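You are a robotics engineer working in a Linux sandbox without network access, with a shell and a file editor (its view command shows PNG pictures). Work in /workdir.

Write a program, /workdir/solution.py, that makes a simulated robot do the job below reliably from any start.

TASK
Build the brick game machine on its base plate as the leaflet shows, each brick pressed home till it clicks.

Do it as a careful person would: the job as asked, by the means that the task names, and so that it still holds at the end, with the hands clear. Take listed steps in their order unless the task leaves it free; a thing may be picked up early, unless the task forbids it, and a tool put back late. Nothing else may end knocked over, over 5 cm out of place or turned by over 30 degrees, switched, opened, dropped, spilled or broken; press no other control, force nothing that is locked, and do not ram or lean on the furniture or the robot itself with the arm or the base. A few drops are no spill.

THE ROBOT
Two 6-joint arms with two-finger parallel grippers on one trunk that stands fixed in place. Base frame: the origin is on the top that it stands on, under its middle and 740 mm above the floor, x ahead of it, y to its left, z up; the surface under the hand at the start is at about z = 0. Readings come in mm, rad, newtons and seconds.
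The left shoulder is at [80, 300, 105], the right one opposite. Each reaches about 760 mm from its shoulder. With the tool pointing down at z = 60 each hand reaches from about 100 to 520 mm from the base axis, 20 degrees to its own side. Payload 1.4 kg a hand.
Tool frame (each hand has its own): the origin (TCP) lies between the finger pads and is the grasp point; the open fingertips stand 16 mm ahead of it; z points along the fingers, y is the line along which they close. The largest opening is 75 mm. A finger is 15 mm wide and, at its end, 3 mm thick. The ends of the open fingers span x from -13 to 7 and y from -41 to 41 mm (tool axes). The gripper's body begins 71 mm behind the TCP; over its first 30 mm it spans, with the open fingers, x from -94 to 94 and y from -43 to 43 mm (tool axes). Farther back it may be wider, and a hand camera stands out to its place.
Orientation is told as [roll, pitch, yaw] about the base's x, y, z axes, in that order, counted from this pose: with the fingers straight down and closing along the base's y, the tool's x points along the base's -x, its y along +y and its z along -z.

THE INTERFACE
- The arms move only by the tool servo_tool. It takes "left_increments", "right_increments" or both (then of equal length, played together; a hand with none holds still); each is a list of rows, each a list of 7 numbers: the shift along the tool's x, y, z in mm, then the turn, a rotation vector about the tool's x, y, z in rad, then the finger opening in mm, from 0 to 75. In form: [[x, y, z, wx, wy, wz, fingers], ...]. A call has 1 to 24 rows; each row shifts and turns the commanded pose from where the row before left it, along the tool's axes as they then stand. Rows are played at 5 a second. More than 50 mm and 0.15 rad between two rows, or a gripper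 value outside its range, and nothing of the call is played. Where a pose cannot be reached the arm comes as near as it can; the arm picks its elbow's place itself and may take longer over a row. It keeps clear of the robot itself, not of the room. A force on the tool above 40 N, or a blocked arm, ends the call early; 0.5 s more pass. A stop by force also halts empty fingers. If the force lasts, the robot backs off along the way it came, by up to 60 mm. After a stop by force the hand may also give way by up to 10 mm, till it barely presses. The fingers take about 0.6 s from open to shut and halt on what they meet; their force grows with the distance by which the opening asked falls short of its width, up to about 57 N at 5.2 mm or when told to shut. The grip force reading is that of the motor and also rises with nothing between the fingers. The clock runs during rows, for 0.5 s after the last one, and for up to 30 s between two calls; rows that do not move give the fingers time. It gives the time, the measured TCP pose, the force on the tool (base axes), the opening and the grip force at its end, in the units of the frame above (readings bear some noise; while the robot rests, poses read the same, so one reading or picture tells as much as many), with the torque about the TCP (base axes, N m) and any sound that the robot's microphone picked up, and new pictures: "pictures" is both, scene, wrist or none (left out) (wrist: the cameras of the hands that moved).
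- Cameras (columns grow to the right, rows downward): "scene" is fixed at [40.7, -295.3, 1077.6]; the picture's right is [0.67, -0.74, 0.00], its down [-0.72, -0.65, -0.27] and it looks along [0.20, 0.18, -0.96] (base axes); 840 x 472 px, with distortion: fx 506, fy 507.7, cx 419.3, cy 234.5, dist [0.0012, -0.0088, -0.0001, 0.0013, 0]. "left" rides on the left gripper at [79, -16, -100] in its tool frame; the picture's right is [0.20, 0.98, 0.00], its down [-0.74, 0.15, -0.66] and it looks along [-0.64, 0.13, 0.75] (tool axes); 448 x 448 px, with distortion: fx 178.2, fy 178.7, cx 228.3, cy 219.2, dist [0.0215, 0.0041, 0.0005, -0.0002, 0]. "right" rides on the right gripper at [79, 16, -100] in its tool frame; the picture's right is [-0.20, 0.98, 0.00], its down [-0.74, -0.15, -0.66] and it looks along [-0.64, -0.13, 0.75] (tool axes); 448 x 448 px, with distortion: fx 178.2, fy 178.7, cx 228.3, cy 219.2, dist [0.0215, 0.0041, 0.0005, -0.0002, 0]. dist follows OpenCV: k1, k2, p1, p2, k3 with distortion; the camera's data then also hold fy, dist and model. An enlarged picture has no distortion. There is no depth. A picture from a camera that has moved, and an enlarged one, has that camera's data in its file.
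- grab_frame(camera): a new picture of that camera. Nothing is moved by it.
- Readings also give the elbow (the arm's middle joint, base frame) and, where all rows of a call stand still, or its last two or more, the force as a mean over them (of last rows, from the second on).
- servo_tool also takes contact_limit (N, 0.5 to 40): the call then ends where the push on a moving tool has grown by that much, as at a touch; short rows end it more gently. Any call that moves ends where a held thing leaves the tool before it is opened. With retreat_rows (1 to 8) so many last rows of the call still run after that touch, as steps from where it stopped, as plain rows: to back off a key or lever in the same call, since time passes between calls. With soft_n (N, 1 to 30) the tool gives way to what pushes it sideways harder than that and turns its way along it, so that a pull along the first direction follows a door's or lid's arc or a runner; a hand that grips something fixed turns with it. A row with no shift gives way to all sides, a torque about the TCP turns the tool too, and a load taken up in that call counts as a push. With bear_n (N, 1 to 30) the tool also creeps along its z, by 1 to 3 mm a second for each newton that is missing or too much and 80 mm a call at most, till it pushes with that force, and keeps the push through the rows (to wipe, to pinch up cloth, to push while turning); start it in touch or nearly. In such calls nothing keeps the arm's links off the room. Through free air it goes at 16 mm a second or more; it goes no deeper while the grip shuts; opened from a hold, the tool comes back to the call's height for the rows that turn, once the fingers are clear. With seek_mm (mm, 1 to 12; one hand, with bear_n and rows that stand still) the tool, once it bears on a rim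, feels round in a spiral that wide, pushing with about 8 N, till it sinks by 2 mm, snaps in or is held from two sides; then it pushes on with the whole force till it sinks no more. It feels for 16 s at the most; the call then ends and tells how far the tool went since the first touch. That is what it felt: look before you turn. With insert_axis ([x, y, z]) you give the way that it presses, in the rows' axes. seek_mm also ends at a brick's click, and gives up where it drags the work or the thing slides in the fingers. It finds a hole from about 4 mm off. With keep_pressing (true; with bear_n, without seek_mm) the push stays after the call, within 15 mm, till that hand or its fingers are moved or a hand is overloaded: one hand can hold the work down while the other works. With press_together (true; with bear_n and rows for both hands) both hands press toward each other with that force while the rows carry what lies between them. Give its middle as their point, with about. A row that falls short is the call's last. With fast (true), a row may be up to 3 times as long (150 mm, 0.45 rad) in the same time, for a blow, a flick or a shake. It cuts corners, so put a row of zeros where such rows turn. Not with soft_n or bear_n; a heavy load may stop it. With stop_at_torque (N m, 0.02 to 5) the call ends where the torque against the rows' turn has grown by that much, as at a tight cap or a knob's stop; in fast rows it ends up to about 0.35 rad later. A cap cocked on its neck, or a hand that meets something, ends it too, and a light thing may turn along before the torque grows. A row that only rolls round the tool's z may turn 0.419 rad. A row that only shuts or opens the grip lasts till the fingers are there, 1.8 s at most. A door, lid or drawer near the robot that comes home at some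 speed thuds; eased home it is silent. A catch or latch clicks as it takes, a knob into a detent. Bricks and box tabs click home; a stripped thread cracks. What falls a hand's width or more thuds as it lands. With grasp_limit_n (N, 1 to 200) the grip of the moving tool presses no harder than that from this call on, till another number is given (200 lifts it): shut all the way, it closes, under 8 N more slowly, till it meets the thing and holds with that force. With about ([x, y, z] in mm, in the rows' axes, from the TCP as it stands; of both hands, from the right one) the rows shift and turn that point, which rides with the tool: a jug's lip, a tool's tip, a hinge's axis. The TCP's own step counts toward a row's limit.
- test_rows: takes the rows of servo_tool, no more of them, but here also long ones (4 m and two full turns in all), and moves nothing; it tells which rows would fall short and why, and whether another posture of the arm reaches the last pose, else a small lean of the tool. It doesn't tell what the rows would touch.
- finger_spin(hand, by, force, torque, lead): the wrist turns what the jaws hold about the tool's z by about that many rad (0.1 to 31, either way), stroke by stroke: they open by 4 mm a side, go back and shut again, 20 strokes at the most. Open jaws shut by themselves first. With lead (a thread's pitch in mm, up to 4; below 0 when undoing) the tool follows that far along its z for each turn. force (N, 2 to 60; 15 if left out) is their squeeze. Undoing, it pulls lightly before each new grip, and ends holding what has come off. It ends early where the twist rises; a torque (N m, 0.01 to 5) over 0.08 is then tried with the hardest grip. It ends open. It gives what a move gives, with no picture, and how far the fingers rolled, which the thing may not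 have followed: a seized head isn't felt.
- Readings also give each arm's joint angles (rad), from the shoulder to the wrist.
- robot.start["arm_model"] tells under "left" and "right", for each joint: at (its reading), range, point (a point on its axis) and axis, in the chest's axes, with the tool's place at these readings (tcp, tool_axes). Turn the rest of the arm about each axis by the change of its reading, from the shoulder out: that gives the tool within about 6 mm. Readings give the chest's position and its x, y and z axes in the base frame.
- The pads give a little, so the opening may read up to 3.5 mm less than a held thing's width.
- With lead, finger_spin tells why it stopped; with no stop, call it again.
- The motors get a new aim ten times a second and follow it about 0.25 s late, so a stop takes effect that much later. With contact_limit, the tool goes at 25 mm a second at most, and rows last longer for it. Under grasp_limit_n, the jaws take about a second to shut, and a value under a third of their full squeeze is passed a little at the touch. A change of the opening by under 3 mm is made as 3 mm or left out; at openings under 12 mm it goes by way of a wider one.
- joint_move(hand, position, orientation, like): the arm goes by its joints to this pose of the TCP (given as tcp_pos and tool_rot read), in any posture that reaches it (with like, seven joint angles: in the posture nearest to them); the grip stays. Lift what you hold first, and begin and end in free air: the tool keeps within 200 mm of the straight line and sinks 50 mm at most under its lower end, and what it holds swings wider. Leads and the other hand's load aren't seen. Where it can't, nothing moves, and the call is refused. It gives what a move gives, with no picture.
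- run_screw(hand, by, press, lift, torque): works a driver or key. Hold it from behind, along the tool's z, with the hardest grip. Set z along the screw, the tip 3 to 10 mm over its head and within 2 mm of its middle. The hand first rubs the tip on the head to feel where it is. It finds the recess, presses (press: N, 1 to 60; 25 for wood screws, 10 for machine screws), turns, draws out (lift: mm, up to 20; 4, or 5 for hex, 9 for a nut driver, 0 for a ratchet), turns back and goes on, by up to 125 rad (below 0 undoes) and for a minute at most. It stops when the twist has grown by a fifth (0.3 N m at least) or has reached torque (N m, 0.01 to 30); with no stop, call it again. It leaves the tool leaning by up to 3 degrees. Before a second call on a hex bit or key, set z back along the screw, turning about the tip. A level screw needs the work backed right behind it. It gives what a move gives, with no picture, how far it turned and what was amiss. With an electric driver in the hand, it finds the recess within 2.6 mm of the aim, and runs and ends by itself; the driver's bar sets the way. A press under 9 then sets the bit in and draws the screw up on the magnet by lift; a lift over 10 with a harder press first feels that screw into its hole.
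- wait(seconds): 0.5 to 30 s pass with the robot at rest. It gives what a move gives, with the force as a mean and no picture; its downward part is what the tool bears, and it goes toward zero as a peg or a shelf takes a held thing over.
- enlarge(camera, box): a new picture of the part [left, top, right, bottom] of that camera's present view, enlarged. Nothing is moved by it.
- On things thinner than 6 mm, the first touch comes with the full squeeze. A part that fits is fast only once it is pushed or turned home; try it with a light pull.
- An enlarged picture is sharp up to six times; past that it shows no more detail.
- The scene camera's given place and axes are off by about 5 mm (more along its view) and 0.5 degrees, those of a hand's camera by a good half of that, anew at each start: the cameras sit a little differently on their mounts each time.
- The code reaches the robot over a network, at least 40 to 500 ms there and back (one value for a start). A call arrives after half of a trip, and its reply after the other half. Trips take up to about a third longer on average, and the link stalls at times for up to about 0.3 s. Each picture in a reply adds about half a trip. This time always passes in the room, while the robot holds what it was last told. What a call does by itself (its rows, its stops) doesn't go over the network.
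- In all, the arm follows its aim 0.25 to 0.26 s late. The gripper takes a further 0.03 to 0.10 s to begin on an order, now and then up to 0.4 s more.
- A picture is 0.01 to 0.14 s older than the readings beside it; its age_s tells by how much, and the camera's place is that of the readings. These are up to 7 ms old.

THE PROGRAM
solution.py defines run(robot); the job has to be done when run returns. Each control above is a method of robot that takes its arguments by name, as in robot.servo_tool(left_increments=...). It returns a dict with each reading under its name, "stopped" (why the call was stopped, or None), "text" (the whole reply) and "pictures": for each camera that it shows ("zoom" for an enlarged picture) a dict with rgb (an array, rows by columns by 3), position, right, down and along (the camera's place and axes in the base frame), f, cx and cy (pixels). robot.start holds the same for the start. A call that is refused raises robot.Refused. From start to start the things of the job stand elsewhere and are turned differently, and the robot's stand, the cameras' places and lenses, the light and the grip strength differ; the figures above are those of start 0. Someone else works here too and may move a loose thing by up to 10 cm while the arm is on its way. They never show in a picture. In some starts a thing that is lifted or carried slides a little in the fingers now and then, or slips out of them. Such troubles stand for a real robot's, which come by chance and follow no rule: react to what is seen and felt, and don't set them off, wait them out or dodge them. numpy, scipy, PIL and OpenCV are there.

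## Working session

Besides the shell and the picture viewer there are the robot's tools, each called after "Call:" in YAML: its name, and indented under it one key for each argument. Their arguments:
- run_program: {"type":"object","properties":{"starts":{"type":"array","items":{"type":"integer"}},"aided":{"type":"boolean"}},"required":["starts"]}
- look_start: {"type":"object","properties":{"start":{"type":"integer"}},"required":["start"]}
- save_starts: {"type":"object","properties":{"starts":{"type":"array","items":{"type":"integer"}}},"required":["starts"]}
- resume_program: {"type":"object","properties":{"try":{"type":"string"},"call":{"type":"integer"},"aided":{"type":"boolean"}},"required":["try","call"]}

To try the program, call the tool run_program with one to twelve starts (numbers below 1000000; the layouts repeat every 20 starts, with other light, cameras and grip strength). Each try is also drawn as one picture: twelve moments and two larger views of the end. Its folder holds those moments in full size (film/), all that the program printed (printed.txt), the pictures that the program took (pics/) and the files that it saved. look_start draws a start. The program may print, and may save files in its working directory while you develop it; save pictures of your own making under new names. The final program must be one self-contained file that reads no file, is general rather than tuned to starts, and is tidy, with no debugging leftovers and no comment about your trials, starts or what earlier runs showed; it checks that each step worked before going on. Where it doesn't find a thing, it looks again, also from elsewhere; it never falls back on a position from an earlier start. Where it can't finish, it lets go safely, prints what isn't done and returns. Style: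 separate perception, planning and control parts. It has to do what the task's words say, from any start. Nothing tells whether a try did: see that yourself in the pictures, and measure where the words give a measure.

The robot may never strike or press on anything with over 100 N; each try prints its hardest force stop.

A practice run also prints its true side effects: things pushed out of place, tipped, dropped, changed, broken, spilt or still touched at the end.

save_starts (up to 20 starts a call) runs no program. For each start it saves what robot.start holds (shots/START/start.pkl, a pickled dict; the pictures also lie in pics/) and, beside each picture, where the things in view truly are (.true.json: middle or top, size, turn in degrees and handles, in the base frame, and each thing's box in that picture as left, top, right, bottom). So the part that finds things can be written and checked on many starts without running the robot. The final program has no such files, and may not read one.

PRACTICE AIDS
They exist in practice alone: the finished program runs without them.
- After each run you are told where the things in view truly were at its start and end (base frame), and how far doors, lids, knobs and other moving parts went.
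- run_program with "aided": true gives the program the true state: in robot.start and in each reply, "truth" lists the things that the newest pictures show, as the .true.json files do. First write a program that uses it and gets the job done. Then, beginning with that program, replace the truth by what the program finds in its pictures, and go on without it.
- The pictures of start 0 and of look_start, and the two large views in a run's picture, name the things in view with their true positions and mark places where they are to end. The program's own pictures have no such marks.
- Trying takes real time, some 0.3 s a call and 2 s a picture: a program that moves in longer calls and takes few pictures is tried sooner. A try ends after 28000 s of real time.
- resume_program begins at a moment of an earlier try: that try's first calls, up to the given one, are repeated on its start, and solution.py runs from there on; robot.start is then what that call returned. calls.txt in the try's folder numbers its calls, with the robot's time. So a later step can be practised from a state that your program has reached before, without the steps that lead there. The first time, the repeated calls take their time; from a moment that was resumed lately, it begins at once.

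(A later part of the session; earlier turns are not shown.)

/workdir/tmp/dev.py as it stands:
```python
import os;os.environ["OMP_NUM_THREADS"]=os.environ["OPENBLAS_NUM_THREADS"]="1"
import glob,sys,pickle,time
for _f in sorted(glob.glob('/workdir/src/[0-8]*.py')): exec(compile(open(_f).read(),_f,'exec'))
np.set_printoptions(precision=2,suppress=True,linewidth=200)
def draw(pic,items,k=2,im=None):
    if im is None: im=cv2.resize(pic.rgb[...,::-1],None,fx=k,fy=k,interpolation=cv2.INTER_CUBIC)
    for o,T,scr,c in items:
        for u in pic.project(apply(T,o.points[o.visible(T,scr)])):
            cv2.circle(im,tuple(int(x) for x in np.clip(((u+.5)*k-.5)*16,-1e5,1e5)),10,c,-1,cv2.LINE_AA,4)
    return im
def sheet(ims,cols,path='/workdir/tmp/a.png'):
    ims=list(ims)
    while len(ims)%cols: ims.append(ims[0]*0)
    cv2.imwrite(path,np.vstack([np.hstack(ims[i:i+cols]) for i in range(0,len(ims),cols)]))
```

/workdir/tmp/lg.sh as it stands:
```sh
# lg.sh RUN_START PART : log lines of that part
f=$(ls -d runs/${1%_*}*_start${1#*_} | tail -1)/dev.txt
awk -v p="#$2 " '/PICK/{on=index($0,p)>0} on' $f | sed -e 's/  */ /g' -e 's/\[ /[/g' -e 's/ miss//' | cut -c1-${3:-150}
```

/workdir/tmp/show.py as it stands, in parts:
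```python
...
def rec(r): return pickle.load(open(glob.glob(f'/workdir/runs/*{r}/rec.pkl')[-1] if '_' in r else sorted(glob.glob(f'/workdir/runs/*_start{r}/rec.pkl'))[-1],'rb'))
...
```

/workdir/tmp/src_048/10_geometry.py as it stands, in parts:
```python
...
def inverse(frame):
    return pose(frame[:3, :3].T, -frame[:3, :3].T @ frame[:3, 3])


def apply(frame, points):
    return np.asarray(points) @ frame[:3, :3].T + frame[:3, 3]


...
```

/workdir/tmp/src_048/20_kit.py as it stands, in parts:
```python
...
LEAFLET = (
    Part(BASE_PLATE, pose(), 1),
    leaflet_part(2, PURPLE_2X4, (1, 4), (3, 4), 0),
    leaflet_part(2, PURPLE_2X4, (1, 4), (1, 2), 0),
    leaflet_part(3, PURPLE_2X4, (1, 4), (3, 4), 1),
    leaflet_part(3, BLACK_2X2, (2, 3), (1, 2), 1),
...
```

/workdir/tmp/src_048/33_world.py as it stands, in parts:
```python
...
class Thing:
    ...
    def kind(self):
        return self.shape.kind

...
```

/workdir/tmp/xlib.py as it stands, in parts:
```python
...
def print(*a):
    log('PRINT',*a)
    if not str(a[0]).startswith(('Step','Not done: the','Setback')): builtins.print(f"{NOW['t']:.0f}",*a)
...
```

```bash
cd /workdir && sh tmp/lg.sh 048_712 12 | grep -v " land " | head -60; grep -n "def pressing_spots" -B12 -A32 src/55_grasps.py
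```

```text
[912 c698 v204] PICK #12 white 1x2 plate [241. -125. 14.] y25 t1 s0.89 right own 120 cost 4.8 facing 1 pitch -0.30 studs True skew 0.00 None
[914 c700 v205] found ['white 1x2 plate [240. -125. 15.] y24 t1 s0.85']
[926 c711 v207] grasp err [-0.61 -0.49 -0.92 -0.76 -0.23 0.31] pulses 3 s0.66
[929 c715 v208] held 24.1 0.70 [0.18 -0.16 -0.56 0.01 -0.82 -0.86]
[934 c717 v209] appro 24.0 [-4.31 -4.82 26.49 -1.3 0.49 1.89] 0.77 0.76 F [-4.5 -3.2 -4.4] W [307. -100.6 79.8] [-0.3 -0.2] d0.0
[945 c729 v214] push 3.5 [0.03 -0.34 2.93 -0.46 0.45 -0.72] 0.74 0.67 F [-3.3 -1.2 3.8] W [305.1 -99.8 79.4] [-0.2 -0.2] d-0.3
[947 c731 v215] push 5.0 [0.02 -0.36 1.9 -0.6 0.35 -0.72] 0.74 0.66 F [-2. -0.9 5.5] W [305.1 -100. 79.3] [-0.1 -0.2] d-0.2
[950 c733 v216] push 7.0 [-0.02 -0.35 0.49 -0.4 0.11 -0.75] 0.68 0.66 F [-3.3 -2.2 6.7] W [304.9 -99.9 79.1] [-0.1 -0.2] d-0.0
[952 c735 v217] push 9.0 [-0.03 -0.37 0.48 -0.25 0.15 -0.73] 0.71 0.65 F [-2.7 -1.9 9.7] W [304.9 -99.9 78.9] [-0.1 -0.2] d-0.1
[958 c740 v217] SEATED white 1x2 plate
[973 c750 v218] tip 3.0 F [-1.9 -1.9 3.5] [7.8 -39.7 81.4]
[975 c751 v218] tip 4.5 F [-3. -0.9 4.1] [7.8 -39.8 81.1]
[977 c752 v218] HEARD pop, click | ['press_with_fingertips', 'press']
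[977 c752 v218] tip 6.0 F [-2.3 -0.9 6.6] [7.8 -39.9 81. ]
[984 c758 v218] FINGERTIP white 1x2 plate [8. -40. 81.] True
[995 c767 v219] tip 3.0 F [-4.3 -2.7 2.7] [23.1 -40.4 80.9]
[997 c768 v219] tip 4.5 F [-4.3 -2.6 4.9] [23.1 -40.4 80.8]
[999 c769 v219] HEARD pop | ['press_with_fingertips', 'press']
[999 c769 v219] tip 6.0 F [-3.7 -2.9 7.4] [23.2 -40.5 80.8]
[1005 c774 v219] FINGERTIP white 1x2 plate [24. -40. 81.] False
[1018 c785 v220] tip 4.0 F [-3.5 -2.2 4.3] [0.2 -24.4 74. ]
[1020 c786 v220] tip 9.0 F [-5.4 -4. 8.8] [0.3 -24.4 73.7]
[1022 c787 v220] HEARD click | ['press_with_fingertips', 'press']
[1022 c787 v220] tip 14.0 F [-5.5 -3.1 13. ] [0.4 -24.3 73.3]
[1024 c788 v220] tip 19.0 F [-1.5 -0.4 19.7] [0.1 -24.5 72.9]
[1031 c794 v220] FINGERTIP black 2x4 plate [-0. -24. 74.] True
[1031 c794 v220] PRINT Step 8: the white 1x2 plate is on
[1041 c802 v221] tip 4.0 F [-3.2 -2.7 4.3] [0.1 -24. 74.3]
[1043 c803 v221] tip 9.0 F [-2.1 -1.1 8.7] [0.2 -23.9 73.9]
[1045 c804 v221] tip 14.0 F [-3.8 -2.7 14.6] [0.1 -24. 73.7]
[1048 c805 v221] tip 19.0 F [-3. -0.8 19.6] [0.2 -24.3 73.3]
[1050 c806 v221] tip 24.0 F [-2.1 -1.1 23.9] [0.2 -24.2 70.3]
[1055 c811 v221] FINGERTIP black 2x4 plate [-0. -24. 74.] False
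[1070 c823 v222] tip 4.0 F [-2.8 -2.3 4.3] [-16.1 -24. 74.7]
[1072 c824 v222] tip 9.0 F [-3.1 -1.9 8.5] [-16. -24. 74.4]
[1074 c825 v222] tip 14.0 F [-3.8 -2.4 13.9] [-16.2 -24.3 74.2]
[1076 c826 v222] tip 19.0 F [-2.7 -2.1 19.3] [-16.3 -24.3 73.6]
[1078 c827 v222] tip 24.0 F [-1.9 -0.7 24.2] [-16. -24.8 70.5]
[1084 c832 v222] FINGERTIP black 2x4 plate [-16. -24. 74.] False
[1095 c841 v223] tip 4.0 F [-3.8 -1.9 4. ] [16.3 -23.6 74.6]
[1097 c842 v223] tip 9.0 F [-3.1 -1.5 11. ] [16.2 -23.7 74.5]
[1099 c843 v223] tip 14.0 F [-3.6 -2.7 14.4] [16.2 -23.7 74.1]
[1101 c844 v223] tip 19.0 F [-2.8 -2.3 19.6] [16. -23.9 73.9]
[1103 c845 v223] tip 24.0 F [-2.5 -1.5 23.9] [16.2 -24.4 70.3]
[1109 c850 v223] FINGERTIP black 2x4 plate [16. -24. 74.] False
[1119 c858 v224] tip 4.0 F [-3.7 -1.8 3.8] [-0.1 4.9 87.3]
[1121 c859 v224] tip 9.0 F [-1.9 -1. 10.3] [-0.6 4.5 86.7]
[1123 c860 v224] tip 14.0 F [-1.2 -0.3 15.4] [-0.5 4.3 86.2]
[1126 c861 v224] tip 19.0 F [-5. -3.5 19.9] [-0.7 4.3 85.8]
[1128 c862 v224] tip 24.0 F [-5.2 -3.2 23.3] [-0.5 4.4 82.4]
[1130 c863 v224] tip 29.0 F [-4.6 -3.4 28. ] [0.1 2.7 80.7]
[1132 c864 v224] tip 34.0 F [-2.8 -2.2 34.5] [-0. 2.9 80.2]
[1139 c870 v224] FINGERTIP teal sloped brick [0. 4. 87.] False
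[1150 c879 v225] tip 4.0 F [-4.1 -3. 4.2] [-15.4 5.3 86.9]
[1152 c880 v225] tip 9.0 F [-3.1 -1.5 10.5] [-15.7 4.9 86.2]
[1154 c881 v225] tip 14.0 F [-2.3 -1.4 15.2] [-15.7 4.6 86.1]
[1156 c882 v225] tip 19.0 F [-2.7 -1.1 20.2] [-15.6 4.6 85.8]
[1158 c883 v225] tip 24.0 F [-4.4 -1.7 23.1] [-15.7 4.5 82. ]
[1160 c884 v225] tip 29.0 F [-4. -2.3 28. ] [-14.7 3.3 80.2]
[1162 c885 v225] tip 34.0 F [-5.8 -4.2 32.5] [-14.6 3. 79.7]
125-    count = len(engaged_studs(part))
126-    most = min(7 + 5 * count, 6 + 3.5 * count if juts_out(part) else HARDEST_PRESS)
127-    return [3.5, *np.arange(max(2 * count + 1, 5), most - 0.5, 1 + count / 2), most]
128-
129-
130-@dataclass(eq=False)
131-class PressingSpot:
132-    part: Part
133-    top: np.ndarray  # in the model's frame
134-    forces: np.ndarray
135-
136-
137:def pressing_spots(parts):
138-    """Where fingertips can press the parts home, the newest first and each one's middle before its ends."""
139-    for part in parts[:0:-1]:
140-        studs = engaged_studs(part)
141-        if juts_out(part):
142-            groups, forces = studs[:, None], np.arange(3, 10, 1.5)
143-        else:
144-            groups = [studs] + [studs[studs[:, 0] * way > 0] for way in (-1, 1)]
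145-            forces = np.arange(4, min(14 + 3.5 * len(studs), HARDEST_PRESS + 1), 5)
146-        on_studs = part.kind.studs.min(0) - 3.5 * (X + Y), part.kind.studs.max(0) + 3.5 * (X + Y)
147-        for group in groups:
148-            top = apply(part.frame, np.clip(group.mean(0), *on_studs) + STUD_HEIGHT * Z)
149-            if not filled(parts, top + FINGER_CONE):
150-                yield PressingSpot(part, top, forces)
151-
152-
153-def free_places(arms, world, without=None):
154-    """Level places with room around them: one that both arms reach, and one before each arm."""
155-    things = [thing for thing in world.things if thing is not without]
156-    places = np.concatenate([table_cells(side, 0, 380) for side in HANDS.values()])
157-    places[:, 2] = world.board.height(places)
158-    places = places[(np.abs(world.board.inside(places)) > 52) & (world.board.depths(places)[:, 2] > 0)]
159-    room = Blocks([each for thing in things for each in thing.blocks] + stand_blocks(arms)).distances(places)
160-    merit = np.minimum(room, 85) + 0.4 * np.minimum(norm(places - world.model.frame[:3, 3]), 190) - 1000 * (room < 45)
161-    strain = [0.3 * np.maximum(np.abs(norm(places - arm.chain.base) - 340) - 60, 0) for arm in arms]
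162-    return places[sorted({(merit - each).argmax() for each in (np.max(strain, 0), *strain)})]
163-
164-
165-def spots_at(places, rests):
166-    return [shift(place + rest.height * Z) @ turn(Z * angle) @ rest.frame
167-            for rest in rests for place in places for angle in np.arange(12) * np.pi / 6]
168-
169-
```

```bash
cd /workdir && sed -n 85,128p src/55_grasps.py; sh tmp/lg.sh 048_710 6 | head -24
```

```text
        grasps.append(Grasp(tool @ shift(-Z * max(0, excess.max())), width, facing, pitch))
    return grasps


def skewed(grasps, piece):
    """For a piece in a tight place: the narrow grasps, turned a little about the vertical."""
    middle = shift(piece.kind.centre)
    return [replace(grasp, tool=middle @ turn(skew) @ inverse(middle) @ grasp.tool, skew=skew)
            for grasp in grasps if grasp.width < 40 for skew in np.outer([-0.35, -0.18, 0.18, 0.35], piece.frame[2, :3])]


def away_from_neighbours(part, others):
    """The level way, in the model's axes, that leads from the part away from those beside it."""
    def blocked(way):
        points = apply(part.frame, part.kind.studs * (X + Y) + PLATE_HEIGHT / 4 * Z) + way * PITCH * 0.6
        return any((other.kind.solid.distance(apply(inverse(other.frame), points)) < 0).any() for other in others)

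    return sum((-way for way in (X, Y, -X, -Y) if blocked(way)), ORIGIN)


def upright_edges(parts, level):
    """Points along the parts' upright edges, as far as these stand above a level."""
    corners = np.concatenate([apply(part.frame, part.kind.solid.corners) for part in parts])
    points = (corners[:, None] - np.outer(np.arange(0, BRICK_HEIGHT, 2), Z)).reshape(-1, 3)
    return points[points[:, 2] > level + 1]


def filled(parts, points):
    """Whether one of the points lies in one of the parts."""
    return any((part.kind.solid.distance(apply(inverse(part.frame), points)) < 0.5).any() for part in parts)


def juts_out(part):
    """Whether there is air below the studs that take the part, so that a hard push would pry its bearer off."""
    foot = apply(part.frame, engaged_studs(part)[0])
    return not all(filled(LEAFLET, foot - depth * Z) for depth in np.arange(1, foot[2], PLATE_HEIGHT))


def rising_forces(part):
    """A light touch, then small steps from where the part's studs may go in up to what they can need."""
    count = len(engaged_studs(part))
    most = min(7 + 5 * count, 6 + 3.5 * count if juts_out(part) else HARDEST_PRESS)
    return [3.5, *np.arange(max(2 * count + 1, 5), most - 0.5, 1 + count / 2), most]

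[536 c391 v121] PICK #6 purple 1x2 brick [210. -202. 19.] y143 t22 s0.91 right own 59 cost 14.4 facing 2 pitch 0.17 studs False skew 0.00 [290. 20. 9.
[546 c393 v122] found ['purple 1x2 brick [211. -202. 20.] y142 t22 s0.81']
[554 c402 v124] grasp err [0.16 -0.96 -0.44 0.48 -0.96 -0.09] pulses 3 s0.70
[555 c403 v124] HEARD pop | ['pick_up', 'grip']
[558 c406 v125] held 14.6 0.74 [0.38 0.11 -0.41 0.36 -1.76 -0.19]
[576 c419 v126] found ['purple 1x2 brick [290. 19. 23.] y150 t1 s0.85']
[590 c427 v127] HEARD click | ['press_with_fingertips', 'press']
[590 c427 v127] tip 4.0 F [-0.7 -0.9 4.9] [-23.3 -16.3 48.6]
[592 c428 v127] tip 9.0 F [-3.4 -0.9 9.7] [-23.5 -16.2 47.7]
[597 c432 v127] FINGERTIP purple 1x2 brick [-24. -16. 49.] True
[597 c432 v127] inspect_model
[600 c434 v128] PICK #6 purple 1x2 brick [290. 19. 23.] y150 t1 s0.85 right own 156 cost 5.2 facing 3 pitch -0.15 studs True skew 0.00 None
[605 c436 v129] found ['purple 1x2 brick [289. 20. 21.] y150 t1 s0.97']
[615 c445 v131] grasp err [-0.24 -0.76 -1.32 0.13 0.77 -0.12] pulses 1 s0.81
[618 c449 v132] held 24.2 0.76 [-0.06 -0.47 -1. 0.26 -0.02 -0.31]
[621 c451 v133] appro 9.0 [4.53 5.7 30.88 0.93 1.23 0.05] 0.71 0.80 F [4.7 3.1 2.6] W [325.3 -184.4 34.7] [-0.1 -0.8] d0.0
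[626 c456 v134] land 0 [5.16 3.36 8.21 -0.27 -0.59 -0.29] 0.70 0.77 F [-1.2 -1.6 1.4] W [325.4 -183.6 34.7] [-0.1 -0.5] d-0.1
[627 c458 v135] land 0 [1.41 -0. 8.22 -0.89 -0.08 0.39] 0.71 0.75 F [1.6 0.1 1.1] W [325.8 -184. 34.9] [-0.2 -0.5] d-0.1
[628 c460 v136] land 0 [-0.22 -0.28 8.38 -1.07 0.23 0.55] 0.72 0.75 F [0.3 0.1 0.5] W [325.4 -183. 35. ] [-0.2 -0.7] d-0.3
[630 c462 v137] land 0 [0.41 0.5 3.91 -0.22 -0.35 0.5 ] 0.73 0.77 F [-2.7 -1.1 0.6] W [325.4 -183. 34.5] [-0.2 -0.7] d0.0
[632 c464 v138] push 3.5 [-0.1 0.02 2.85 -0.15 -0.38 0.36] 0.70 0.76 F [-2.2 -1.1 3.5] W [324.3 -183.5 34.3] [-0.1 -0.8] d0.0
[635 c466 v139] push 5.0 [-0.09 0.03 2.61 -0.09 -0.48 0.42] 0.73 0.77 F [-1.2 -1.4 4.7] W [324.3 -183. 34.1] [-0.1 -0.8] d0.1
[637 c468 v140] push 7.0 [0.05 -0.5 0.56 -0.96 -0.85 0.44] 0.75 0.77 F [-0.1 -1.6 6.3] W [324.4 -183.1 34. ] [-0.1 -0.7] d1.1
[639 c470 v141] push 9.0 [0.03 -0.85 0.01 -1.53 -0.81 0.3 ] 0.70 0.76 F [-2.8 -1.2 8.8] W [324.1 -183.4 33.7] [-0. -0.7] d1.2
```

```bash
cd /workdir && grep -v " land \| push \| tip \| appro " runs/048_start704/dev.txt | sed -e 's/  */ /g' | cut -c1-260 | sed -n 1,100p | awk 'NR>3' | grep -v "grasp err\|held" | head -80
```

```text
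[213 c102 v42] purple 2x4 brick [378. -75. 19.] y50 t0 s0.99
[213 c102 v42] red round brick [128. -52. 11.] y1 t0 s0.94
[213 c102 v42] yellow 2x4 brick [ 377. -549. 19.] y172 t0 s0.94
[213 c102 v42] purple 2x4 brick [ 510. -236. 20.] y97 t0 s0.93
[213 c102 v42] purple 1x4 brick [287. -49. 18.] y74 t0 s0.93
[213 c102 v42] purple 2x4 brick [351. 206. 14.] y2 t23 s0.92
[213 c102 v42] purple 2x4 plate [493. 33. 12.] y90 t0 s0.90
[213 c102 v42] purple 1x2 brick [ 158. -309. 13.] y60 t0 s0.90
[213 c102 v42] teal 2x4 brick [ 383. -335. 21.] y91 t2 s0.90
[213 c102 v42] black 2x2 brick [352. 142. 19.] y79 t0 s0.89
[213 c102 v42] teal sloped brick [ 450. -536. 21.] y-83 t1 s0.88
[213 c102 v42] black 2x4 plate [ 410. -455. 12.] y126 t0 s0.87
[213 c102 v42] purple 2x4 brick [465. 214. 16.] y75 t10 s0.86
[213 c102 v42] purple 2x4 brick [520. 122. 20.] y162 t1 s0.85
[213 c102 v42] white 1x2 plate [169. -6. 7.] y8 t0 s0.83
[213 c102 v42] purple 1x4 brick [ 180. -541. 10.] y92 t0 s0.82
[213 c102 v42] grey base plate [ 403. -212. 14.] y-77 t0 s0.00
[213 c102 v42] PICK #1 purple 2x4 brick [378. -75. 21.] y50 t0 s0.99 right own 163 cost 1.9 facing 0 pitch -0.15 studs False skew 0.00 None
[248 c104 v43] found ['purple 2x4 brick [379. -74. 19.] y50 t1 s0.97']
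[291 c136 v53] HEARD click | ['push', 'press']
[303 c145 v55] SEATED purple 2x4 brick
[303 c145 v55] PRINT Step 2: the purple 2x4 brick is on
[303 c145 v55] PICK #2 purple 2x4 brick [ 510. -236. 21.] y97 t0 s0.93 right own 196 cost 3.4 facing 3 pitch -0.30 studs False skew 0.00 None
[307 c147 v56] found ['purple 2x4 brick [ 511. -235. 18.] y98 t0 s0.94']
[374 c199 v72] SEATED purple 2x4 brick
[396 c211 v73] HEARD click | ['press_with_fingertips', 'press']
[405 c217 v73] FINGERTIP purple 2x4 brick [ 0. -16. 30.] True
[405 c217 v73] PRINT Step 2: the purple 2x4 brick is on
[405 c217 v73] PICK #3 purple 2x4 brick [351. 206. 17.] y2 t23 s0.92 left own 176 cost 9.8 facing 3 pitch 0.17 studs False skew 0.00 [130. 80. 0.]
[421 c221 v74] found ['purple 2x4 brick [352. 205. 16.] y2 t23 s0.91']
[465 c253 v80] found ['purple 2x4 brick [128. 79. 15.] y119 t1 s0.89']
[472 c257 v80] allows True
[472 c257 v80] PICK #3 purple 2x4 brick [128. 79. 15.] y119 t1 s0.89 right own 28 cost 2.0 facing 0 pitch -0.15 studs False skew 0.00 None
[477 c259 v81] found ['purple 2x4 brick [127. 81. 12.] y119 t1 s0.98']
[521 c292 v92] HEARD click | ['push', 'press']
[532 c300 v94] SEATED purple 2x4 brick
[532 c300 v94] PRINT Step 3: the purple 2x4 brick is on
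[532 c300 v94] PICK #4 black 2x2 brick [352. 142. 21.] y79 t0 s0.89 right own 123 cost 2.6 facing 0 pitch -0.45 studs False skew 0.00 None
[536 c302 v95] found ['black 2x2 brick [349. 142. 19.] y79 t1 s0.85']
[615 c365 v116] SEATED black 2x2 brick
[638 c378 v117] HEARD click | ['press_with_fingertips', 'press']
[646 c383 v117] FINGERTIP black 2x2 brick [ 0. -16. 49.] True
[646 c383 v117] PRINT Step 3: the black 2x2 brick is on
[659 c386 v117] allows False
[661 c388 v117] allows False
[662 c390 v117] allows False
[664 c392 v117] allows False
[666 c394 v117] allows False
[668 c396 v117] allows False
[670 c398 v117] allows False
[672 c400 v117] allows False
[674 c402 v117] allows False
[675 c404 v117] allows False
[677 c406 v117] allows False
[679 c408 v117] allows False
[681 c410 v117] allows False
[682 c412 v117] allows False
[684 c414 v117] allows False
[686 c416 v117] allows False
[688 c418 v117] allows False
[690 c420 v117] allows False
[691 c422 v117] allows False
[693 c424 v117] allows False
[695 c426 v117] allows False
[697 c428 v117] allows False
[699 c430 v117] allows False
[700 c432 v117] allows False
[714 c434 v117] allows False
[716 c436 v117] allows False
[718 c438 v117] allows False
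[720 c440 v117] allows False
[722 c442 v117] allows False
[723 c444 v117] allows False
[725 c446 v117] allows False
[727 c448 v117] allows False
[729 c450 v117] allows False
[730 c452 v117] allows False
[732 c454 v117] allows False
[734 c456 v117] allows False
[736 c458 v117] allows False
```

```bash
cd /workdir && grep -v " land \| push \| tip \| appro " runs/048_start704/dev.txt | sed -e 's/  */ /g' | awk -F'[][ ]' '$2>646 && $2<2000' | cut -c1-230 | awk '{k=$4" "$5; if(k=="allows False"){n++;next} if(n){print "   ("n" x allows False)";n=0} print}' | head -70; grep -n "1x2 brick" runs/048_start704/dev.txt | head -4
```

```text
   (60 x allows False)
[779 c504 v117] search_table
[883 c557 v142] found []
[883 c557 v142] found ['purple 1x4 brick [284. -53. 22.] y74 t0 s0.99']
[883 c557 v142] found []
[883 c557 v142] found ['purple 1x2 brick [ 158. -310. 13.] y60 t1 s0.96']
[883 c557 v142] found ['purple 1x2 brick [ 121. -431. 14.] y11 t0 s0.81', 'purple 1x4 brick [ 182. -541. 13.] y92 t1 s0.87']
[883 c557 v142] found ['purple 1x4 brick [ 180. -542. 13.] y92 t0 s0.89']
[883 c557 v142] found []
[883 c557 v142] found ['purple 1x2 brick [ 124. -431. 12.] y11 t0 s0.93', 'purple 1x4 brick [ 184. -542. 12.] y92 t0 s0.74']
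[883 c557 v142] found []
[883 c557 v142] found []
[883 c557 v142] found ['purple 2x4 brick [516. 123. 19.] y161 t1 s0.89', 'purple 2x4 plate [492. 34. 13.] y90 t0 s0.94', 'purple 1x4 brick [284. -50. 21.] y74 t1 s0.74']
[883 c557 v142] found ['purple 1x2 brick [ 159. -310. 12.] y60 t0 s0.86']
[883 c557 v142] found ['purple 2x4 plate [491. 35. 12.] y90 t0 s0.88', 'purple 1x4 brick [283. -49. 18.] y74 t4 s0.85']
[883 c557 v142] found ['purple 1x2 brick [ 159. -310. 12.] y60 t0 s0.79']
[883 c557 v142] found []
[883 c557 v142] found []
[883 c557 v142] found ['purple 2x4 brick [466. 215. 17.] y75 t10 s0.90', 'purple 2x4 brick [519. 124. 19.] y161 t1 s0.85', 'purple 2x4 plate [495. 36. 13.] y90 t1 s0.84']
[883 c557 v142] found ['purple 2x4 brick [466. 217. 17.] y75 t10 s0.92']
[883 c557 v142] found ['purple 2x4 brick [465. 216. 15.] y75 t10 s0.84', 'purple 2x4 brick [519. 125. 17.] y161 t0 s0.89', 'purple 2x4 plate [494. 38. 12.] y91 t1 s0.84']
[883 c557 v142] found []
[883 c557 v142] found ['purple 1x4 brick [286. -51. 21.] y74 t1 s0.86']
[883 c557 v142] found []
[883 c557 v142] found ['purple 2x4 plate [493. 33. 13.] y90 t0 s0.81']
[883 c557 v142] found ['purple 1x4 brick [287. -50. 20.] y74 t1 s0.72', 'purple 2x4 plate [496. 33. 12.] y91 t1 s0.82']
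[883 c557 v142] found ['purple 1x4 brick [289. -51. 21.] y74 t1 s0.81', 'purple 2x4 plate [498. 33. 14.] y91 t0 s0.42']
   (8 x allows False)
[918 c577 v142] allows True
[918 c577 v142] PICK #5 purple 1x2 brick [ 158. -310. 13.] y60 t1 s0.96 right own 0 cost 23.3 facing 3 pitch 0.17 studs False skew 0.00 [170. 100. 0.]
[922 c579 v143] found []
[922 c579 v143] look_around
[934 c583 v144] found []
[947 c586 v145] found ['purple 1x2 brick [ 162. -312. 15.] y61 t1 s0.83', 'purple 1x2 brick [ 123. -438. 15.] y11 t1 s0.75']
[947 c586 v145] PRINT Setback: the purple 1x2 brick does not lie as it was seen before
[966 c592 v145] allows True
[966 c592 v145] PICK #5 purple 1x2 brick [ 162. -312. 15.] y61 t1 s0.83 right own 15 cost 18.9 facing 0 pitch 0.52 studs False skew 0.00 [130. 80. 0.]
[970 c594 v146] found []
[970 c594 v146] look_around
[982 c598 v147] found ['purple 1x2 brick [ 161. -310. 14.] y61 t1 s0.91']
[982 c598 v147] PRINT Setback: the purple 1x2 brick does not lie as it was seen before
[999 c603 v147] allows True
[999 c603 v147] PICK #5 purple 1x2 brick [ 123. -438. 15.] y11 t1 s0.75 right own 21 cost 18.3 facing 3 pitch 0.35 studs False skew 0.35 [130. 80. 0.]
[1003 c605 v148] found ['purple 1x2 brick [ 121. -431. 14.] y11 t0 s0.82']
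[1010 c610 v149] grasp err [ 1.25 1.07 -0.6 0.11 0.16 -0.31] pulses 0 s0.72
[1016 c614 v150] held 33.4 0.78 [ 0.54 -0.86 -0.5 -0.5 -0.31 0.01]
[1036 c626 v151] found ['purple 1x2 brick [127. 80. 13.] y60 t1 s0.76']
[1036 c626 v151] PICK #5 purple 1x2 brick [127. 80. 13.] y60 t1 s0.76 right own 36 cost 5.7 facing 1 pitch -0.30 studs True skew 0.00 None
[1043 c628 v152] found ['purple 1x2 brick [129. 82. 13.] y60 t1 s0.90']
[1059 c641 v155] grasp err [-2.23 -0.06 -0.09 -0.36 0.67 -0.22] pulses 4 s0.74
[1064 c645 v156] held 24.2 0.77 [-0.04 -0.08 -0.26 0.96 -0.18 -0.12]
[1097 c666 v163] HEARD click | ['push', 'press']
[1110 c675 v165] SEATED purple 1x2 brick
[1110 c675 v165] PRINT Step 4: the purple 1x2 brick is on
   (2 x allows False)
[1126 c682 v165] allows True
[1126 c682 v165] PICK #6 purple 1x2 brick [ 161. -310. 14.] y61 t1 s0.91 right own 14 cost 19.5 facing 0 pitch 0.52 studs False skew 0.00 [130. 80. 0.]
[1131 c684 v166] found ['purple 1x2 brick [ 160. -308. 13.] y61 t0 s0.68']
[1147 c696 v166] SHORT ["right hand out of reach, approached as far as the arm can: row 3 (row 3: the arm would meet the robot's body; short by 4.0 mm and 0.0 rad)"] ['pick_up', 'close_in', 'slide']
[1148 c697 v166] PRINT Setback: the right arm fell short of its aim
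   (60 x allows False)
[1288 c823 v166] search_table
[1373 c868 v187] found ['purple 2x4 plate [495. 36. 12.] y91 t0 s0.61', 'purple 1x4 brick [286. -48. 22.] y74 t1 s0.91']
[1373 c868 v187] found ['purple 1x4 brick [286. -51. 22.] y74 t1 s0.88']
[1373 c868 v187] found ['purple 2x4 plate [494. 34. 13.] y91 t1 s0.89', 'purple 2x4 brick [519. 122. 19.] y161 t0 s0.77', 'purple 1x4 brick [286. -49. 21.] y74 t0 s0.60', 'purple 2x4 brick [466. 213. 16.] y75 t11 s0.82']
[1373 c868 v187] found ['purple 2x4 brick [517. 123. 18.] y161 t0 s0.86', 'purple 2x4 brick [464. 214. 15.] y75 t10 s0.85']
[1373 c868 v187] found []
[1373 c868 v187] found ['purple 2x4 plate [494. 36. 13.] y90 t1 s0.94', 'purple 2x4 brick [519. 124. 18.] y161 t1 s0.87', 'purple 2x4 brick [466. 215. 16.] y75 t10 s0.80']
[1373 c868 v187] found []
[1373 c868 v187] found ['purple 1x4 brick [288. -51. 20.] y74 t1 s0.46']
11:[213 c102 v42]    purple 1x2 brick [ 158. -309.   13.] y60 t0 s0.90
178:[883 c557 v142]   found ['purple 1x2 brick [ 158. -310.   13.] y60 t1 s0.96']
179:[883 c557 v142]   found ['purple 1x2 brick [ 121. -431.   14.] y11 t0 s0.81', 'purple 1x4 brick [ 182. -541.   13.] y92 t1 s0.87']
182:[883 c557 v142]   found ['purple 1x2 brick [ 124. -431.   12.] y11 t0 s0.93', 'purple 1x4 brick [ 184. -542.   12.] y92 t0 s0.74']
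```

```bash
cd /workdir && cat src/65_station.py
```

```text
# =============================================================================
# Control: taking the arms about the table and looking around
# =============================================================================

class Station:
    """Both arms and what they know of the table. One arm works while the other is parked."""

    def __init__(self, robot):
        self.sounds = []
        self.arms = [Arm(robot, hand, self.sounds) for hand in HANDS]
        self.world = World()
        self.scans = itertools.count()
        self.last_driven = None

    def space(self, arm, without=None):
        return Space(arm, self.arms, self.world, [thing for thing in self.world.things if thing is not without])

    def obstacles(self, with_model=True):
        return solids(stand_blocks(self.arms) + (self.world.model.blocks if with_model else []))

    def working_arm_first(self):
        return sorted(self.arms, key=lambda arm: -norm(arm.q - PARKED))

    def _take_over(self, arm):
        if arm is not self.last_driven:
            arm.reset_aim()
            self.last_driven = arm

    def _go(self, arm, q):
        self._take_over(arm)
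        load = arm.held.extremes if arm.held else NO_LOAD
        for _ in range(3):
            if arm.follow(self.space(arm).route(arm.q, q, max(arm.opening, arm.fingers), load)):
                return
            arm.swing_up(20)
        raise OutOfReach(f"the {arm.hand} arm finds no way")

    def park(self, arm):
        if np.abs(arm.q - PARKED).max() > 0.08:
            self._go(arm, PARKED)

    def travel(self, arm, q, opening=None):
        """Takes an arm to a posture. Its fingers, if empty, go to the opening once they have room for that."""
        for other in self.arms:
            if other is not arm:
                self.park(other)
        if opening is not None and not arm.held:
            space = self.space(arm)
            if min(space.room_clearance(arm.q, each) for each in np.linspace(arm.opening, opening, 5)) < 0:
                self._take_over(arm)
                arm.swing_up(25)
            arm.fingers = opening
        self._go(arm, q)

    def can_take(self, move):
        """Asks the robot whether it lets the hand come to a grasp, if that lies close to the robot itself."""
        arm, opening, tool = move.arm, move.grasp.opening, move.piece.frame @ move.grasp.tool
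        q, above = (arm.calibration.solve(shift(height * Z) @ tool) for height in (0, STANDOFF))
        space = self.space(arm)
        if min(space.own_clearance(q, opening), space.own_clearance(above, opening)) > 30:
            return True
        for each in self.working_arm_first():
            self.park(each)
        self._take_over(arm)
        arm.grip(opening)
        drawn_back = np.r_[above[0], DRAWN_BACK, above[5]]
        way = [*np.linspace(arm.aim, drawn_back, 3)[1:], *np.linspace(drawn_back, above, 4)[1:-1]]
        return arm.allows(way, [above, above + arm.lead(above - drawn_back), q + arm.lead(q - above),
                                q + arm.lead(arm.SHOULDER), q + arm.lead(above - q)])

    def measure_mount(self, arm):
        """Finds how the camera sits on the hand, against backgrounds until one shows the fingertips well."""
        results = []
        for x, y in ((330, 260), (300, 190), (380, 200), (270, 280)):
            self.travel(arm, arm.posture(tool_pose([x, arm.side * y, 110])))
            tips = np.concatenate([solid.corners for solid in finger_solids(FULL_OPENING, 1)])
            results.append(mount_from_fingertips(arm.look(apply(arm.tool, tips), 20)))
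            if results[-1][1] > 0.5:
                break
        arm.calibration.set_mount(max(results, key=lambda result: result[1])[0])

    def scan(self, near, far):
        """Views of the table between near and far to each arm's side; no far means past the board's end."""
        views, board = [], self.world.board
        for arm in self.working_arm_first():
            cells = table_cells(arm.side, near, far or board.extent(arm.side) + 70)
            for q, area in self.space(arm).cover(cells, next(self.scans)) if len(cells) else ():
                self.travel(arm, q, FULL_OPENING)
                views.append(arm.take(area))
        return views

    def _views(self, arm, postures, points, margin=12.0):
        """A view of the points from each of the postures that the arm gets to."""
        for q in postures:
            try:
                self.travel(arm, q, FULL_OPENING)
            except OutOfReach:
                continue
            yield arm.look(points, margin)

    def overviews(self, centre, radius):
        """Views of the surroundings of a point, one after the other and each from elsewhere."""
        for arm in sorted(self.arms, key=lambda arm: norm(arm.chain.base - centre)):
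            yield from self._views(arm, self.space(arm).diverse_viewpoints(centre, 3, (240, 300, 380)), centre + ring(8) * radius)

    def _plate_sightings(self, plate):
        sightings = []
        for arm in self.working_arm_first():
            postures = self.space(arm).diverse_viewpoints(plate.centre, 6, (200, 260, 320, 380))
            for view in self._views(arm, sorted(postures, key=lambda q: q[5]), plate.extremes, 25):
                found = Finder(view.picture(), None, self.obstacles(False)).find([plate.shape])
                sightings += [Sighting(view, thing) for thing in found if thing.score > SURE]
        return sightings

    def _still_there(self, sighting):
        """Whether a second look from the same place shows the base plate as the sighting did."""
        arm, plate = next(arm for arm in self.arms if arm.calibration is sighting.view.calibration), sighting.thing
        self.travel(arm, sighting.view.q)
        seen = refit_model(arm.look(plate.extremes, 25).picture(), plate, plate.shape.centre, True)
        return seen.score > FAIR_FIT and norm((seen.centre - plate.centre)[:2]) < 7

    def _piece_sightings(self, views, least_score, kinds=KIT):
        obstacles = self.obstacles()
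        return group_sightings([Sighting(view, thing) for view in views
                                for thing in pieces_in(view, self.world.board, obstacles, kinds)
                                if thing.score > least_score], 35)

    def survey(self):
        """Calibrates arms and cameras, and finds base plate, board and pieces."""
        world, calibrations = self.world, [arm.calibration for arm in self.arms]
        for arm in self.arms:
            self.measure_mount(arm)
        views = self.scan(-100, 390)
        plates = [thing for view in views
                  for thing in Finder(view.picture(), None, self.obstacles(False)).find([model_shape(LEAFLET[:1])])]
        for plate in sorted(plates, key=lambda thing: -thing.score)[:3]:
            sightings = self._plate_sightings(plate)
            if len(sightings) >= 5:
                break
        else:
            raise Setback("the base plate was not found")
        if not self._still_there(sightings[0]):
            raise Setback("the base plate was moved while it was measured")
        world.model = Thing(model_shape(LEAFLET[:1]), calibrate(calibrations, sightings))
        world.board = find_board((view.picture() for view in views), world.model)
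        views += self.scan(400, None)
        world.model.frame = calibrate(calibrations, sightings, self._piece_sightings(views, 0.65))
        world.board = find_board((view.picture() for view in views), world.model)
        world.pieces = [group[0].thing for group in self._piece_sightings(views, SURE - 0.02)]

    def look_around(self, centre, kind):
        """Takes stock of the pieces near a point, from more sides as long as none of the kind shows."""
        for view in self.overviews(centre, 130):
            found = [group[0].thing for group in self._piece_sightings([view], SURE - 0.02)]
            self.world.renew(found)
            if any(thing.kind is kind and norm(thing.centre - centre) < 130 for thing in found):
                return

    def search_table(self, kind):
        """Looks over the whole table for a piece of this kind, then more closely at whatever may be one."""
        likely = [group[0].thing for group in self._piece_sightings(self.scan(-100, None), 0.4, [kind])]
        self.world.renew([thing for thing in likely if thing.score > SURE])
        for thing in sorted(likely, key=lambda thing: thing.kind.look != kind.look)[:6]:
            if not any(piece.kind is kind for piece in self.world.pieces):
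                self.look_around(thing.centre, kind)

    def find_model(self):
        """Finds the model anew, as it may have been moved or have lost its last parts."""
        model = self.world.model
        shapes = list(dict.fromkeys(model.shape.minus(model.shape.parts[:0:-1][:count]) for count in (0, 1, 3)))
        for view in self.overviews(model.centre, 150):
            found = Finder(view.picture(), self.world.board, self.obstacles(False)).find(shapes, heading(model.frame))
            best = max(found, key=lambda thing: thing.score, default=None)
            if best and best.score > 0.62:
                model.frame = best.frame
                return
        raise ModelMoved("the model was not found")

    def inspect_model(self):
        """Checks the uncovered parts. One that no view shows in its place counts as a loose piece again."""
        model = self.world.model
        doubtful, strays, located = model.shape.uncovered(), {}, False
        for view in self.overviews(model.centre, 75) if doubtful else ():
            picture = view.picture()
            seen = refit_model(picture, model, model.shape.centre, True)
            if seen.score < FAIR_FIT:
                continue
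            model.frame, located = seen.frame, True
            for part in list(doubtful):
                piece, in_place = part_as_seen(picture, model, part)
                strays[part] = strays.get(part) or piece
                if in_place:
                    doubtful.remove(part)
            if not doubtful:
                break
        if doubtful and not located:
            raise ModelMoved("the model is not where it was")
        model.shape = model.shape.minus(doubtful)
        for part in doubtful:
            print(f"The {part.kind.name} is not in its place")
            if strays[part]:
                self.world.pieces.append(strays[part])
            else:
                self.look_around(model.frame[:3, 3], part.kind)
```

```bash
cd /workdir && cat tmp/show.py | head -50; grep -n "^40[0-5] \|^40[0-5]:" runs/048_start710/calls.txt | cut -c1-300; sed -n 400,405p runs/048_start710/calls.txt | cut -c1-300; sh tmp/lg.sh 048_710 5 | tail -9
```

```text
exec(open('/workdir/tmp/dev.py').read())
KN={k.name:k for k in KIT}
def rec(r): return pickle.load(open(glob.glob(f'/workdir/runs/*{r}/rec.pkl')[-1] if '_' in r else sorted(glob.glob(f'/workdir/runs/*_start{r}/rec.pkl'))[-1],'rb'))
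def picture(v):
    d=dict(v['data']);d['rgb']=cv2.imdecode(d['rgb'],1)
    return Picture(d,v['camera'],[s.moved(inverse(v['mount'])) for s in finger_solids(v['opening'])])
def shape_of(f): return piece_shape(KN[f[1]]) if f[1] in KN else model_shape(LEAFLET[:f[2]])
if __name__=='__main__':
    ims=[];k=1.5 if len(sys.argv)<4 else 1 if len(sys.argv)<6 else .7
    for a in sys.argv[1:]:
        r,i=a.split(':');R=rec(r);raw=i.endswith('r');i=int(i.rstrip('r'));p=picture(R['views'][i]);I=inverse(p.frame)
        F={f[1]:f for f in sorted(R['fits'],key=lambda f:f[6]) if f[0]==i and not raw}
        ims.append(draw(p,[(shape_of(f).outline,I@f[5],p.screens+[Solid(x).moved(I) for x in f[7]],(0,255,0) if f[1] in KN else (0,0,255)) for f in F.values()],k))
    sheet(ims,min(3 if k>.9 else 4,len(ims)))
400:400 552.9 s servo_tool
401:401 553.9 s servo_tool
402:402 554.0 s enlarge
403:403 555.3 s servo_tool
404:404 556.1 s servo_tool
405:405 557.7 s servo_tool
400 552.9 s servo_tool
401 553.9 s servo_tool
402 554.0 s enlarge
403 555.3 s servo_tool
404 556.1 s servo_tool
405 557.7 s servo_tool
[519 c376 v116] land 0 [0.32 0.8 7.77 0.75 -0.75 0.37] 0.78 0.73 F [-1.2 -1.1 -0.6] W [338.1 -138.7 34.5] [-0.2 -0.8] d-0.4
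[521 c378 v117] land 0 [-0.12 -0.04 3.26 -0.07 -0.15 0.31] 0.80 0.71 F [-1.8 -2.5 1. ] W [337.7 -139.1 34.2] [-0.2 -0.8] d-0.4
[523 c380 v118] push 3.5 [-0.14 -0.12 3.22 -0.17 -0.04 0.35] 0.80 0.71 F [-0.7 -0.8 4.1] W [337.9 -138.8 33.7] [-0.2 -0.9] d-0.5
[525 c382 v119] push 5.0 [-0.23 -0.17 2.75 -0.24 0.18 0.47] 0.80 0.71 F [-2.7 -2. 5.1] W [337.8 -138.7 33.8] [-0.2 -0.8] d-0.4
[528 c383 v119] HEARD click | ['push', 'press']
[528 c384 v120] push 7.0 [-0.24 -0.17 0.09 -0.59 0.22 0.48] 0.80 0.70 F [-1.8 -1.6 6.1] W [337.6 -138.8 33.6] [-0.2 -0.9] d0.2
[530 c386 v121] push 9.0 [-0.19 -0.11 0.07 -0.37 0.12 0.36] 0.79 0.71 F [-2.3 -0.4 9.9] W [337.4 -138.4 33.4] [-0.2 -0.9] d0.3
[536 c391 v121] SEATED purple 1x2 brick
[536 c391 v121] PRINT Step 4: the purple 1x2 brick is on
```

```bash
cd /workdir && cat tmp/dev.py | head -30; cat src/50_space.py | sed -n 1,140p
```

```text
import os;os.environ["OMP_NUM_THREADS"]=os.environ["OPENBLAS_NUM_THREADS"]="1"
import glob,sys,pickle,time
for _f in sorted(glob.glob('/workdir/src/[0-8]*.py')): exec(compile(open(_f).read(),_f,'exec'))
np.set_printoptions(precision=2,suppress=True,linewidth=200)
def draw(pic,items,k=2,im=None):
    if im is None: im=cv2.resize(pic.rgb[...,::-1],None,fx=k,fy=k,interpolation=cv2.INTER_CUBIC)
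    for o,T,scr,c in items:
        for u in pic.project(apply(T,o.points[o.visible(T,scr)])):
            cv2.circle(im,tuple(int(x) for x in np.clip(((u+.5)*k-.5)*16,-1e5,1e5)),10,c,-1,cv2.LINE_AA,4)
    return im
def sheet(ims,cols,path='/workdir/tmp/a.png'):
    ims=list(ims)
    while len(ims)%cols: ims.append(ims[0]*0)
    cv2.imwrite(path,np.vstack([np.hstack(ims[i:i+cols]) for i in range(0,len(ims),cols)]))


# =============================================================================
# Planning: free space, routes and viewpoints
# =============================================================================

PARKED = np.array([0, -0.55, 1.55, 1.4, np.pi / 2, 0])
DRAWN_BACK = np.array([-0.25, 1.6, 1.4, np.pi / 2])
HIGHEST_PIECE = 40.0
LEAST_WIDTH = 430.0
LEAST_SLACK = 0.07
HARDEST_PRESS = 34.0
NO_LOAD = np.zeros((0, 3))
SURVEY_BOXES = [(left, 0, left + 216, 216) for left in (0, 116, 232)]


def pressing_aim(chain, q, point, force):
    """The joint aims that make a point of the tool press straight down."""
    return q - chain.jacobian(q, point)[2] * force / JOINT_STIFFNESS


def table_cells(side, near, far):
    """Places in front of the robot that lie between near and far to one side."""
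    cells = np.array([(x, side * y, 10.0) for x in range(50, 560, 20) for y in np.arange(near, far, 20)]).reshape(-1, 3)
    feet = (cells[:, 0] < 125) & (np.abs(np.abs(cells[:, 1]) - 300) < 115)
    return cells[~feet & (norm(cells) > 85)]


@functools.cache
def hand_balls(opening, side):
    """Balls (x, y, z, radius) in the tool frame that cover fingers, gripper, camera and wrist."""
    levels, backs, thicknesses = np.array(FINGER_SECTIONS)[::-1].T
    balls = []
    for z in (16, 13, 9, 4, -2, -9, -18, -29, -42, -52):
        back, thickness = np.interp(z, levels, backs), np.interp(z, levels, thicknesses)
        balls += [(x, way * (opening / 2 + y), z, (TIP - z) / 20)
                  for x in np.linspace(back, 6.5, 3 if z > 0 else 6) for y in (0, thickness) for way in (-1, 1)]
    balls += [(x, y, z, 12) for x in (-86, -58, -30, -2) for y in (-36, -12, 12, 36) for z in (-70, -95)]
    balls += [(-44, 0, z, radius) for z, radius in ((-125, 36), (-166, 46), (-205, 46))]
    balls += [(85, -16 * side, -107, 19), (55, -12 * side, -120, 12), (25, -8 * side, -130, 14)]
    return np.array(balls, float)


def finger_edge_gap(points):
    """How far the nearest of some points of the tool frame lies outside of the fingers' outline, seen from the side."""
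    levels, backs, _ = np.array(FINGER_SECTIONS)[::-1].T
    x, _, z = points.T
    return np.max([x - 7.5, np.minimum(np.interp(z, levels, backs), -7.5) - x, z - TIP], 0).min(initial=np.inf)


def link_balls(chain, q):
    """Balls that cover elbow and forearm; the forearm's tube starts beside the elbow's axis."""
    (_, shoulder, elbow, wrist, *_), axes, _ = chain.skeleton(q)
    corner = wrist - rot(-axes[1] * chain.crook) @ (wrist - elbow) * np.cos(chain.crook)
    return np.c_[[(shoulder + 2 * elbow) / 3, elbow, *np.linspace(corner, wrist, 5)], [42, 55, 48, 38, 38, 38, 50]]


def link_block(start, end, across, radius):
    along = unit(end - start)
    return block(pose(np.c_[np.cross(across, along), across, along], start),
                 [-radius, -radius, 0], [radius, radius, norm(end - start)])


def arm_blocks(chain, q):
    """Upper arm, forearm and hand."""
    points, axes, tool = chain.skeleton(q)
    return [link_block(points[1], points[2], axes[1], 40), link_block(points[2], points[3], axes[1], 40),
            block(tool, [-100, -70, -260], [105, 70, 20])]


def stand_blocks(arms):
    """The camera pole and the arms' feet, amply."""
    blocks = [block(pose(), [-52, -52, 0], [52, 52, 45]), block(pose(), [-150, -40, 0], [35, 40, 900])]
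    for arm in arms:
        foot = shift(arm.chain.base * (X + Y))
        blocks += [block(foot, [-38, -102, 0], [38, 102, 10]), block(foot, [-38, -38, 0], [38, 38, 60]),
                   block(foot, [-52, -52, 60], [56, 52, 140])]
    return blocks


def stand_gaps(chain, points):
    """How far the points lie outside of the margin that the robot keeps from its feet, shoulders and pole."""
    def beyond(*excesses):
        return np.sqrt(sum(np.maximum(excess, 0) ** 2 for excess in excesses))

    x, y, z = points.T
    ahead, aside = np.abs(x - chain.base[0]), np.abs(np.abs(y) - abs(chain.base[1]))
    return np.min([beyond(ahead - 37, aside - 101, z - 10) - 7, beyond(ahead - 5, aside - 77, np.abs(z - 43)) - 35,
                   beyond(np.hypot(x, y) - 40, z - 30) - 17, beyond(x + 0.1 * z, np.abs(y)) - 30,
                   beyond(x, np.abs(y) - 200, z - 90) - 20], 0)


def upper_arm_gaps(shoulder, elbow, points):
    along = np.clip((points - shoulder) @ (elbow - shoulder) / norm(elbow - shoulder) ** 2, 0, 1)
    return norm(points - shoulder - np.outer(along, elbow - shoulder)) - np.interp(along, [0, 0.5], [37, 24])


def room_blocks(world):
    """Table, board, and bounds that keep the hands off the leaflet and the walls."""
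    far, board = 2000, world.board
    if board is None:
        blocks = [block(pose(), [-far] * 3, [far, far, HIGHEST_PIECE])]
        foot, half_width, right, left = shift(480 * X), far, LEAST_WIDTH, LEAST_WIDTH
    else:
        blocks = [block(pose(), [-far] * 3, [far, far, 0]), block(board.frame, [*-BOARD_HALF, -far], [*BOARD_HALF, BOARD_HEIGHT])]
        foot, half_width = board.frame @ shift((BOARD_HALF[0] + 30) * X), 235
        right, left = (max(board.extent(side) + 140, LEAST_WIDTH) for side in (-1, 1))
    leaflet = block(foot @ turn(0.25 * Y), [0, -half_width, 0], [far, half_width, far])
    return blocks + [leaflet, block(foot, [130, -far, 0], [far] * 3),
                     block(pose(), [-far, left, 0], [far] * 3), block(pose(), [-far] * 3, [far, -right, far])]


class Blocks:
    """Boxes, stacked for quick measuring."""

    def __init__(self, blocks):
        frames = np.array([frame for frame, _ in blocks])
        self.axes, self.halves = frames[:, :3, :3], np.array([half for _, half in blocks])[:, None]
        self.middles = frames[:, None, :3, 3] @ self.axes

    def distances(self, points):
        beyond = np.abs(points @ self.axes - self.middles) - self.halves
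        outside = np.maximum(beyond, 0)
        deepest = np.maximum(np.maximum(beyond[..., 0], beyond[..., 1]), beyond[..., 2])
        return (np.sqrt(np.einsum("bni,bni->bn", outside, outside)) + np.minimum(deepest, 0)).min(0)

    def clearance(self, frame, balls):
        return (self.distances(apply(frame, balls[:, :3])) - balls[:, 3]).min()


class Space:
    """The room that one arm has among the given things, which are widened by a margin."""

    def __init__(self, arm, arms, world, things, margin=0.0):
        self.arm = arm
        blocks = room_blocks(world) + [each for thing in things for each in thing.blocks]
        blocks = [(frame, half + margin * (1 - np.abs(frame[2, :3]))) for frame, half in blocks]
        self.room = Blocks(blocks)
        self.other_arm = Blocks([each for other in arms if other is not arm for each in arm_blocks(other.chain, PARKED)])
```

```bash
cd /workdir && cat > tmp/t93.py <<'E'
exec(open('/workdir/tmp/show.py').read().split("if __name__")[0])
R=rec('048_start710');v=R['views'][124]
tool=v['camera']@inverse(v['mount'])
mf,n=v['model']
print('tool',tool,'opening',v['opening'],n)
for p in LEAFLET[:n]:
    c=apply(inverse(tool)@mf@p.frame,p.kind.solid.corners)
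    print(p.kind.name,c.min(0).round(),c.max(0).round())
p=LEAFLET[n-1]
print(apply(inverse(tool)@mf@p.frame,p.kind.solid.corners).round())
E
python3 tmp/t93.py; ls runs/048_start710/film | head -20; python3 tmp/show.py 048_start710:122r 048_start710:125r 048_start710:127r
```

```text
tool [[  -0.81    0.53    0.25  209.38]
 [   0.57    0.82    0.08 -204.06]
 [  -0.16    0.21   -0.96   30.67]
 [   0.      0.      0.      1.  ]] opening 29.3 6
grey base plate [-144.   42.   35.] [-25. 157.  78.]
purple 2x4 brick [-128.   70.   30.] [-76. 142.  66.]
purple 2x4 brick [-97.  62.  23.] [-46. 134.  58.]
purple 2x4 brick [-131.   74.   12.] [-80. 146.  47.]
black 2x2 brick [-96.  81.   7.] [-54. 123.  37.]
purple 1x2 brick [-87. 112.  12.] [-49. 138.  40.]
[[-54. 112.  30.]
 [-57. 116.  12.]
 [-49. 126.  32.]
 [-53. 130.  14.]
 [-83. 119.  37.]
 [-87. 123.  19.]
 [-79. 134.  40.]
 [-82. 138.  21.]]
00_0s.png
01_41s.png
02_100s.png
03_148s.png
04_270s.png
05_378s.png
06_575s.png
07_791s.png
08_976s.png
09_1139s.png
10_1401s.png
11_1589s.png
```

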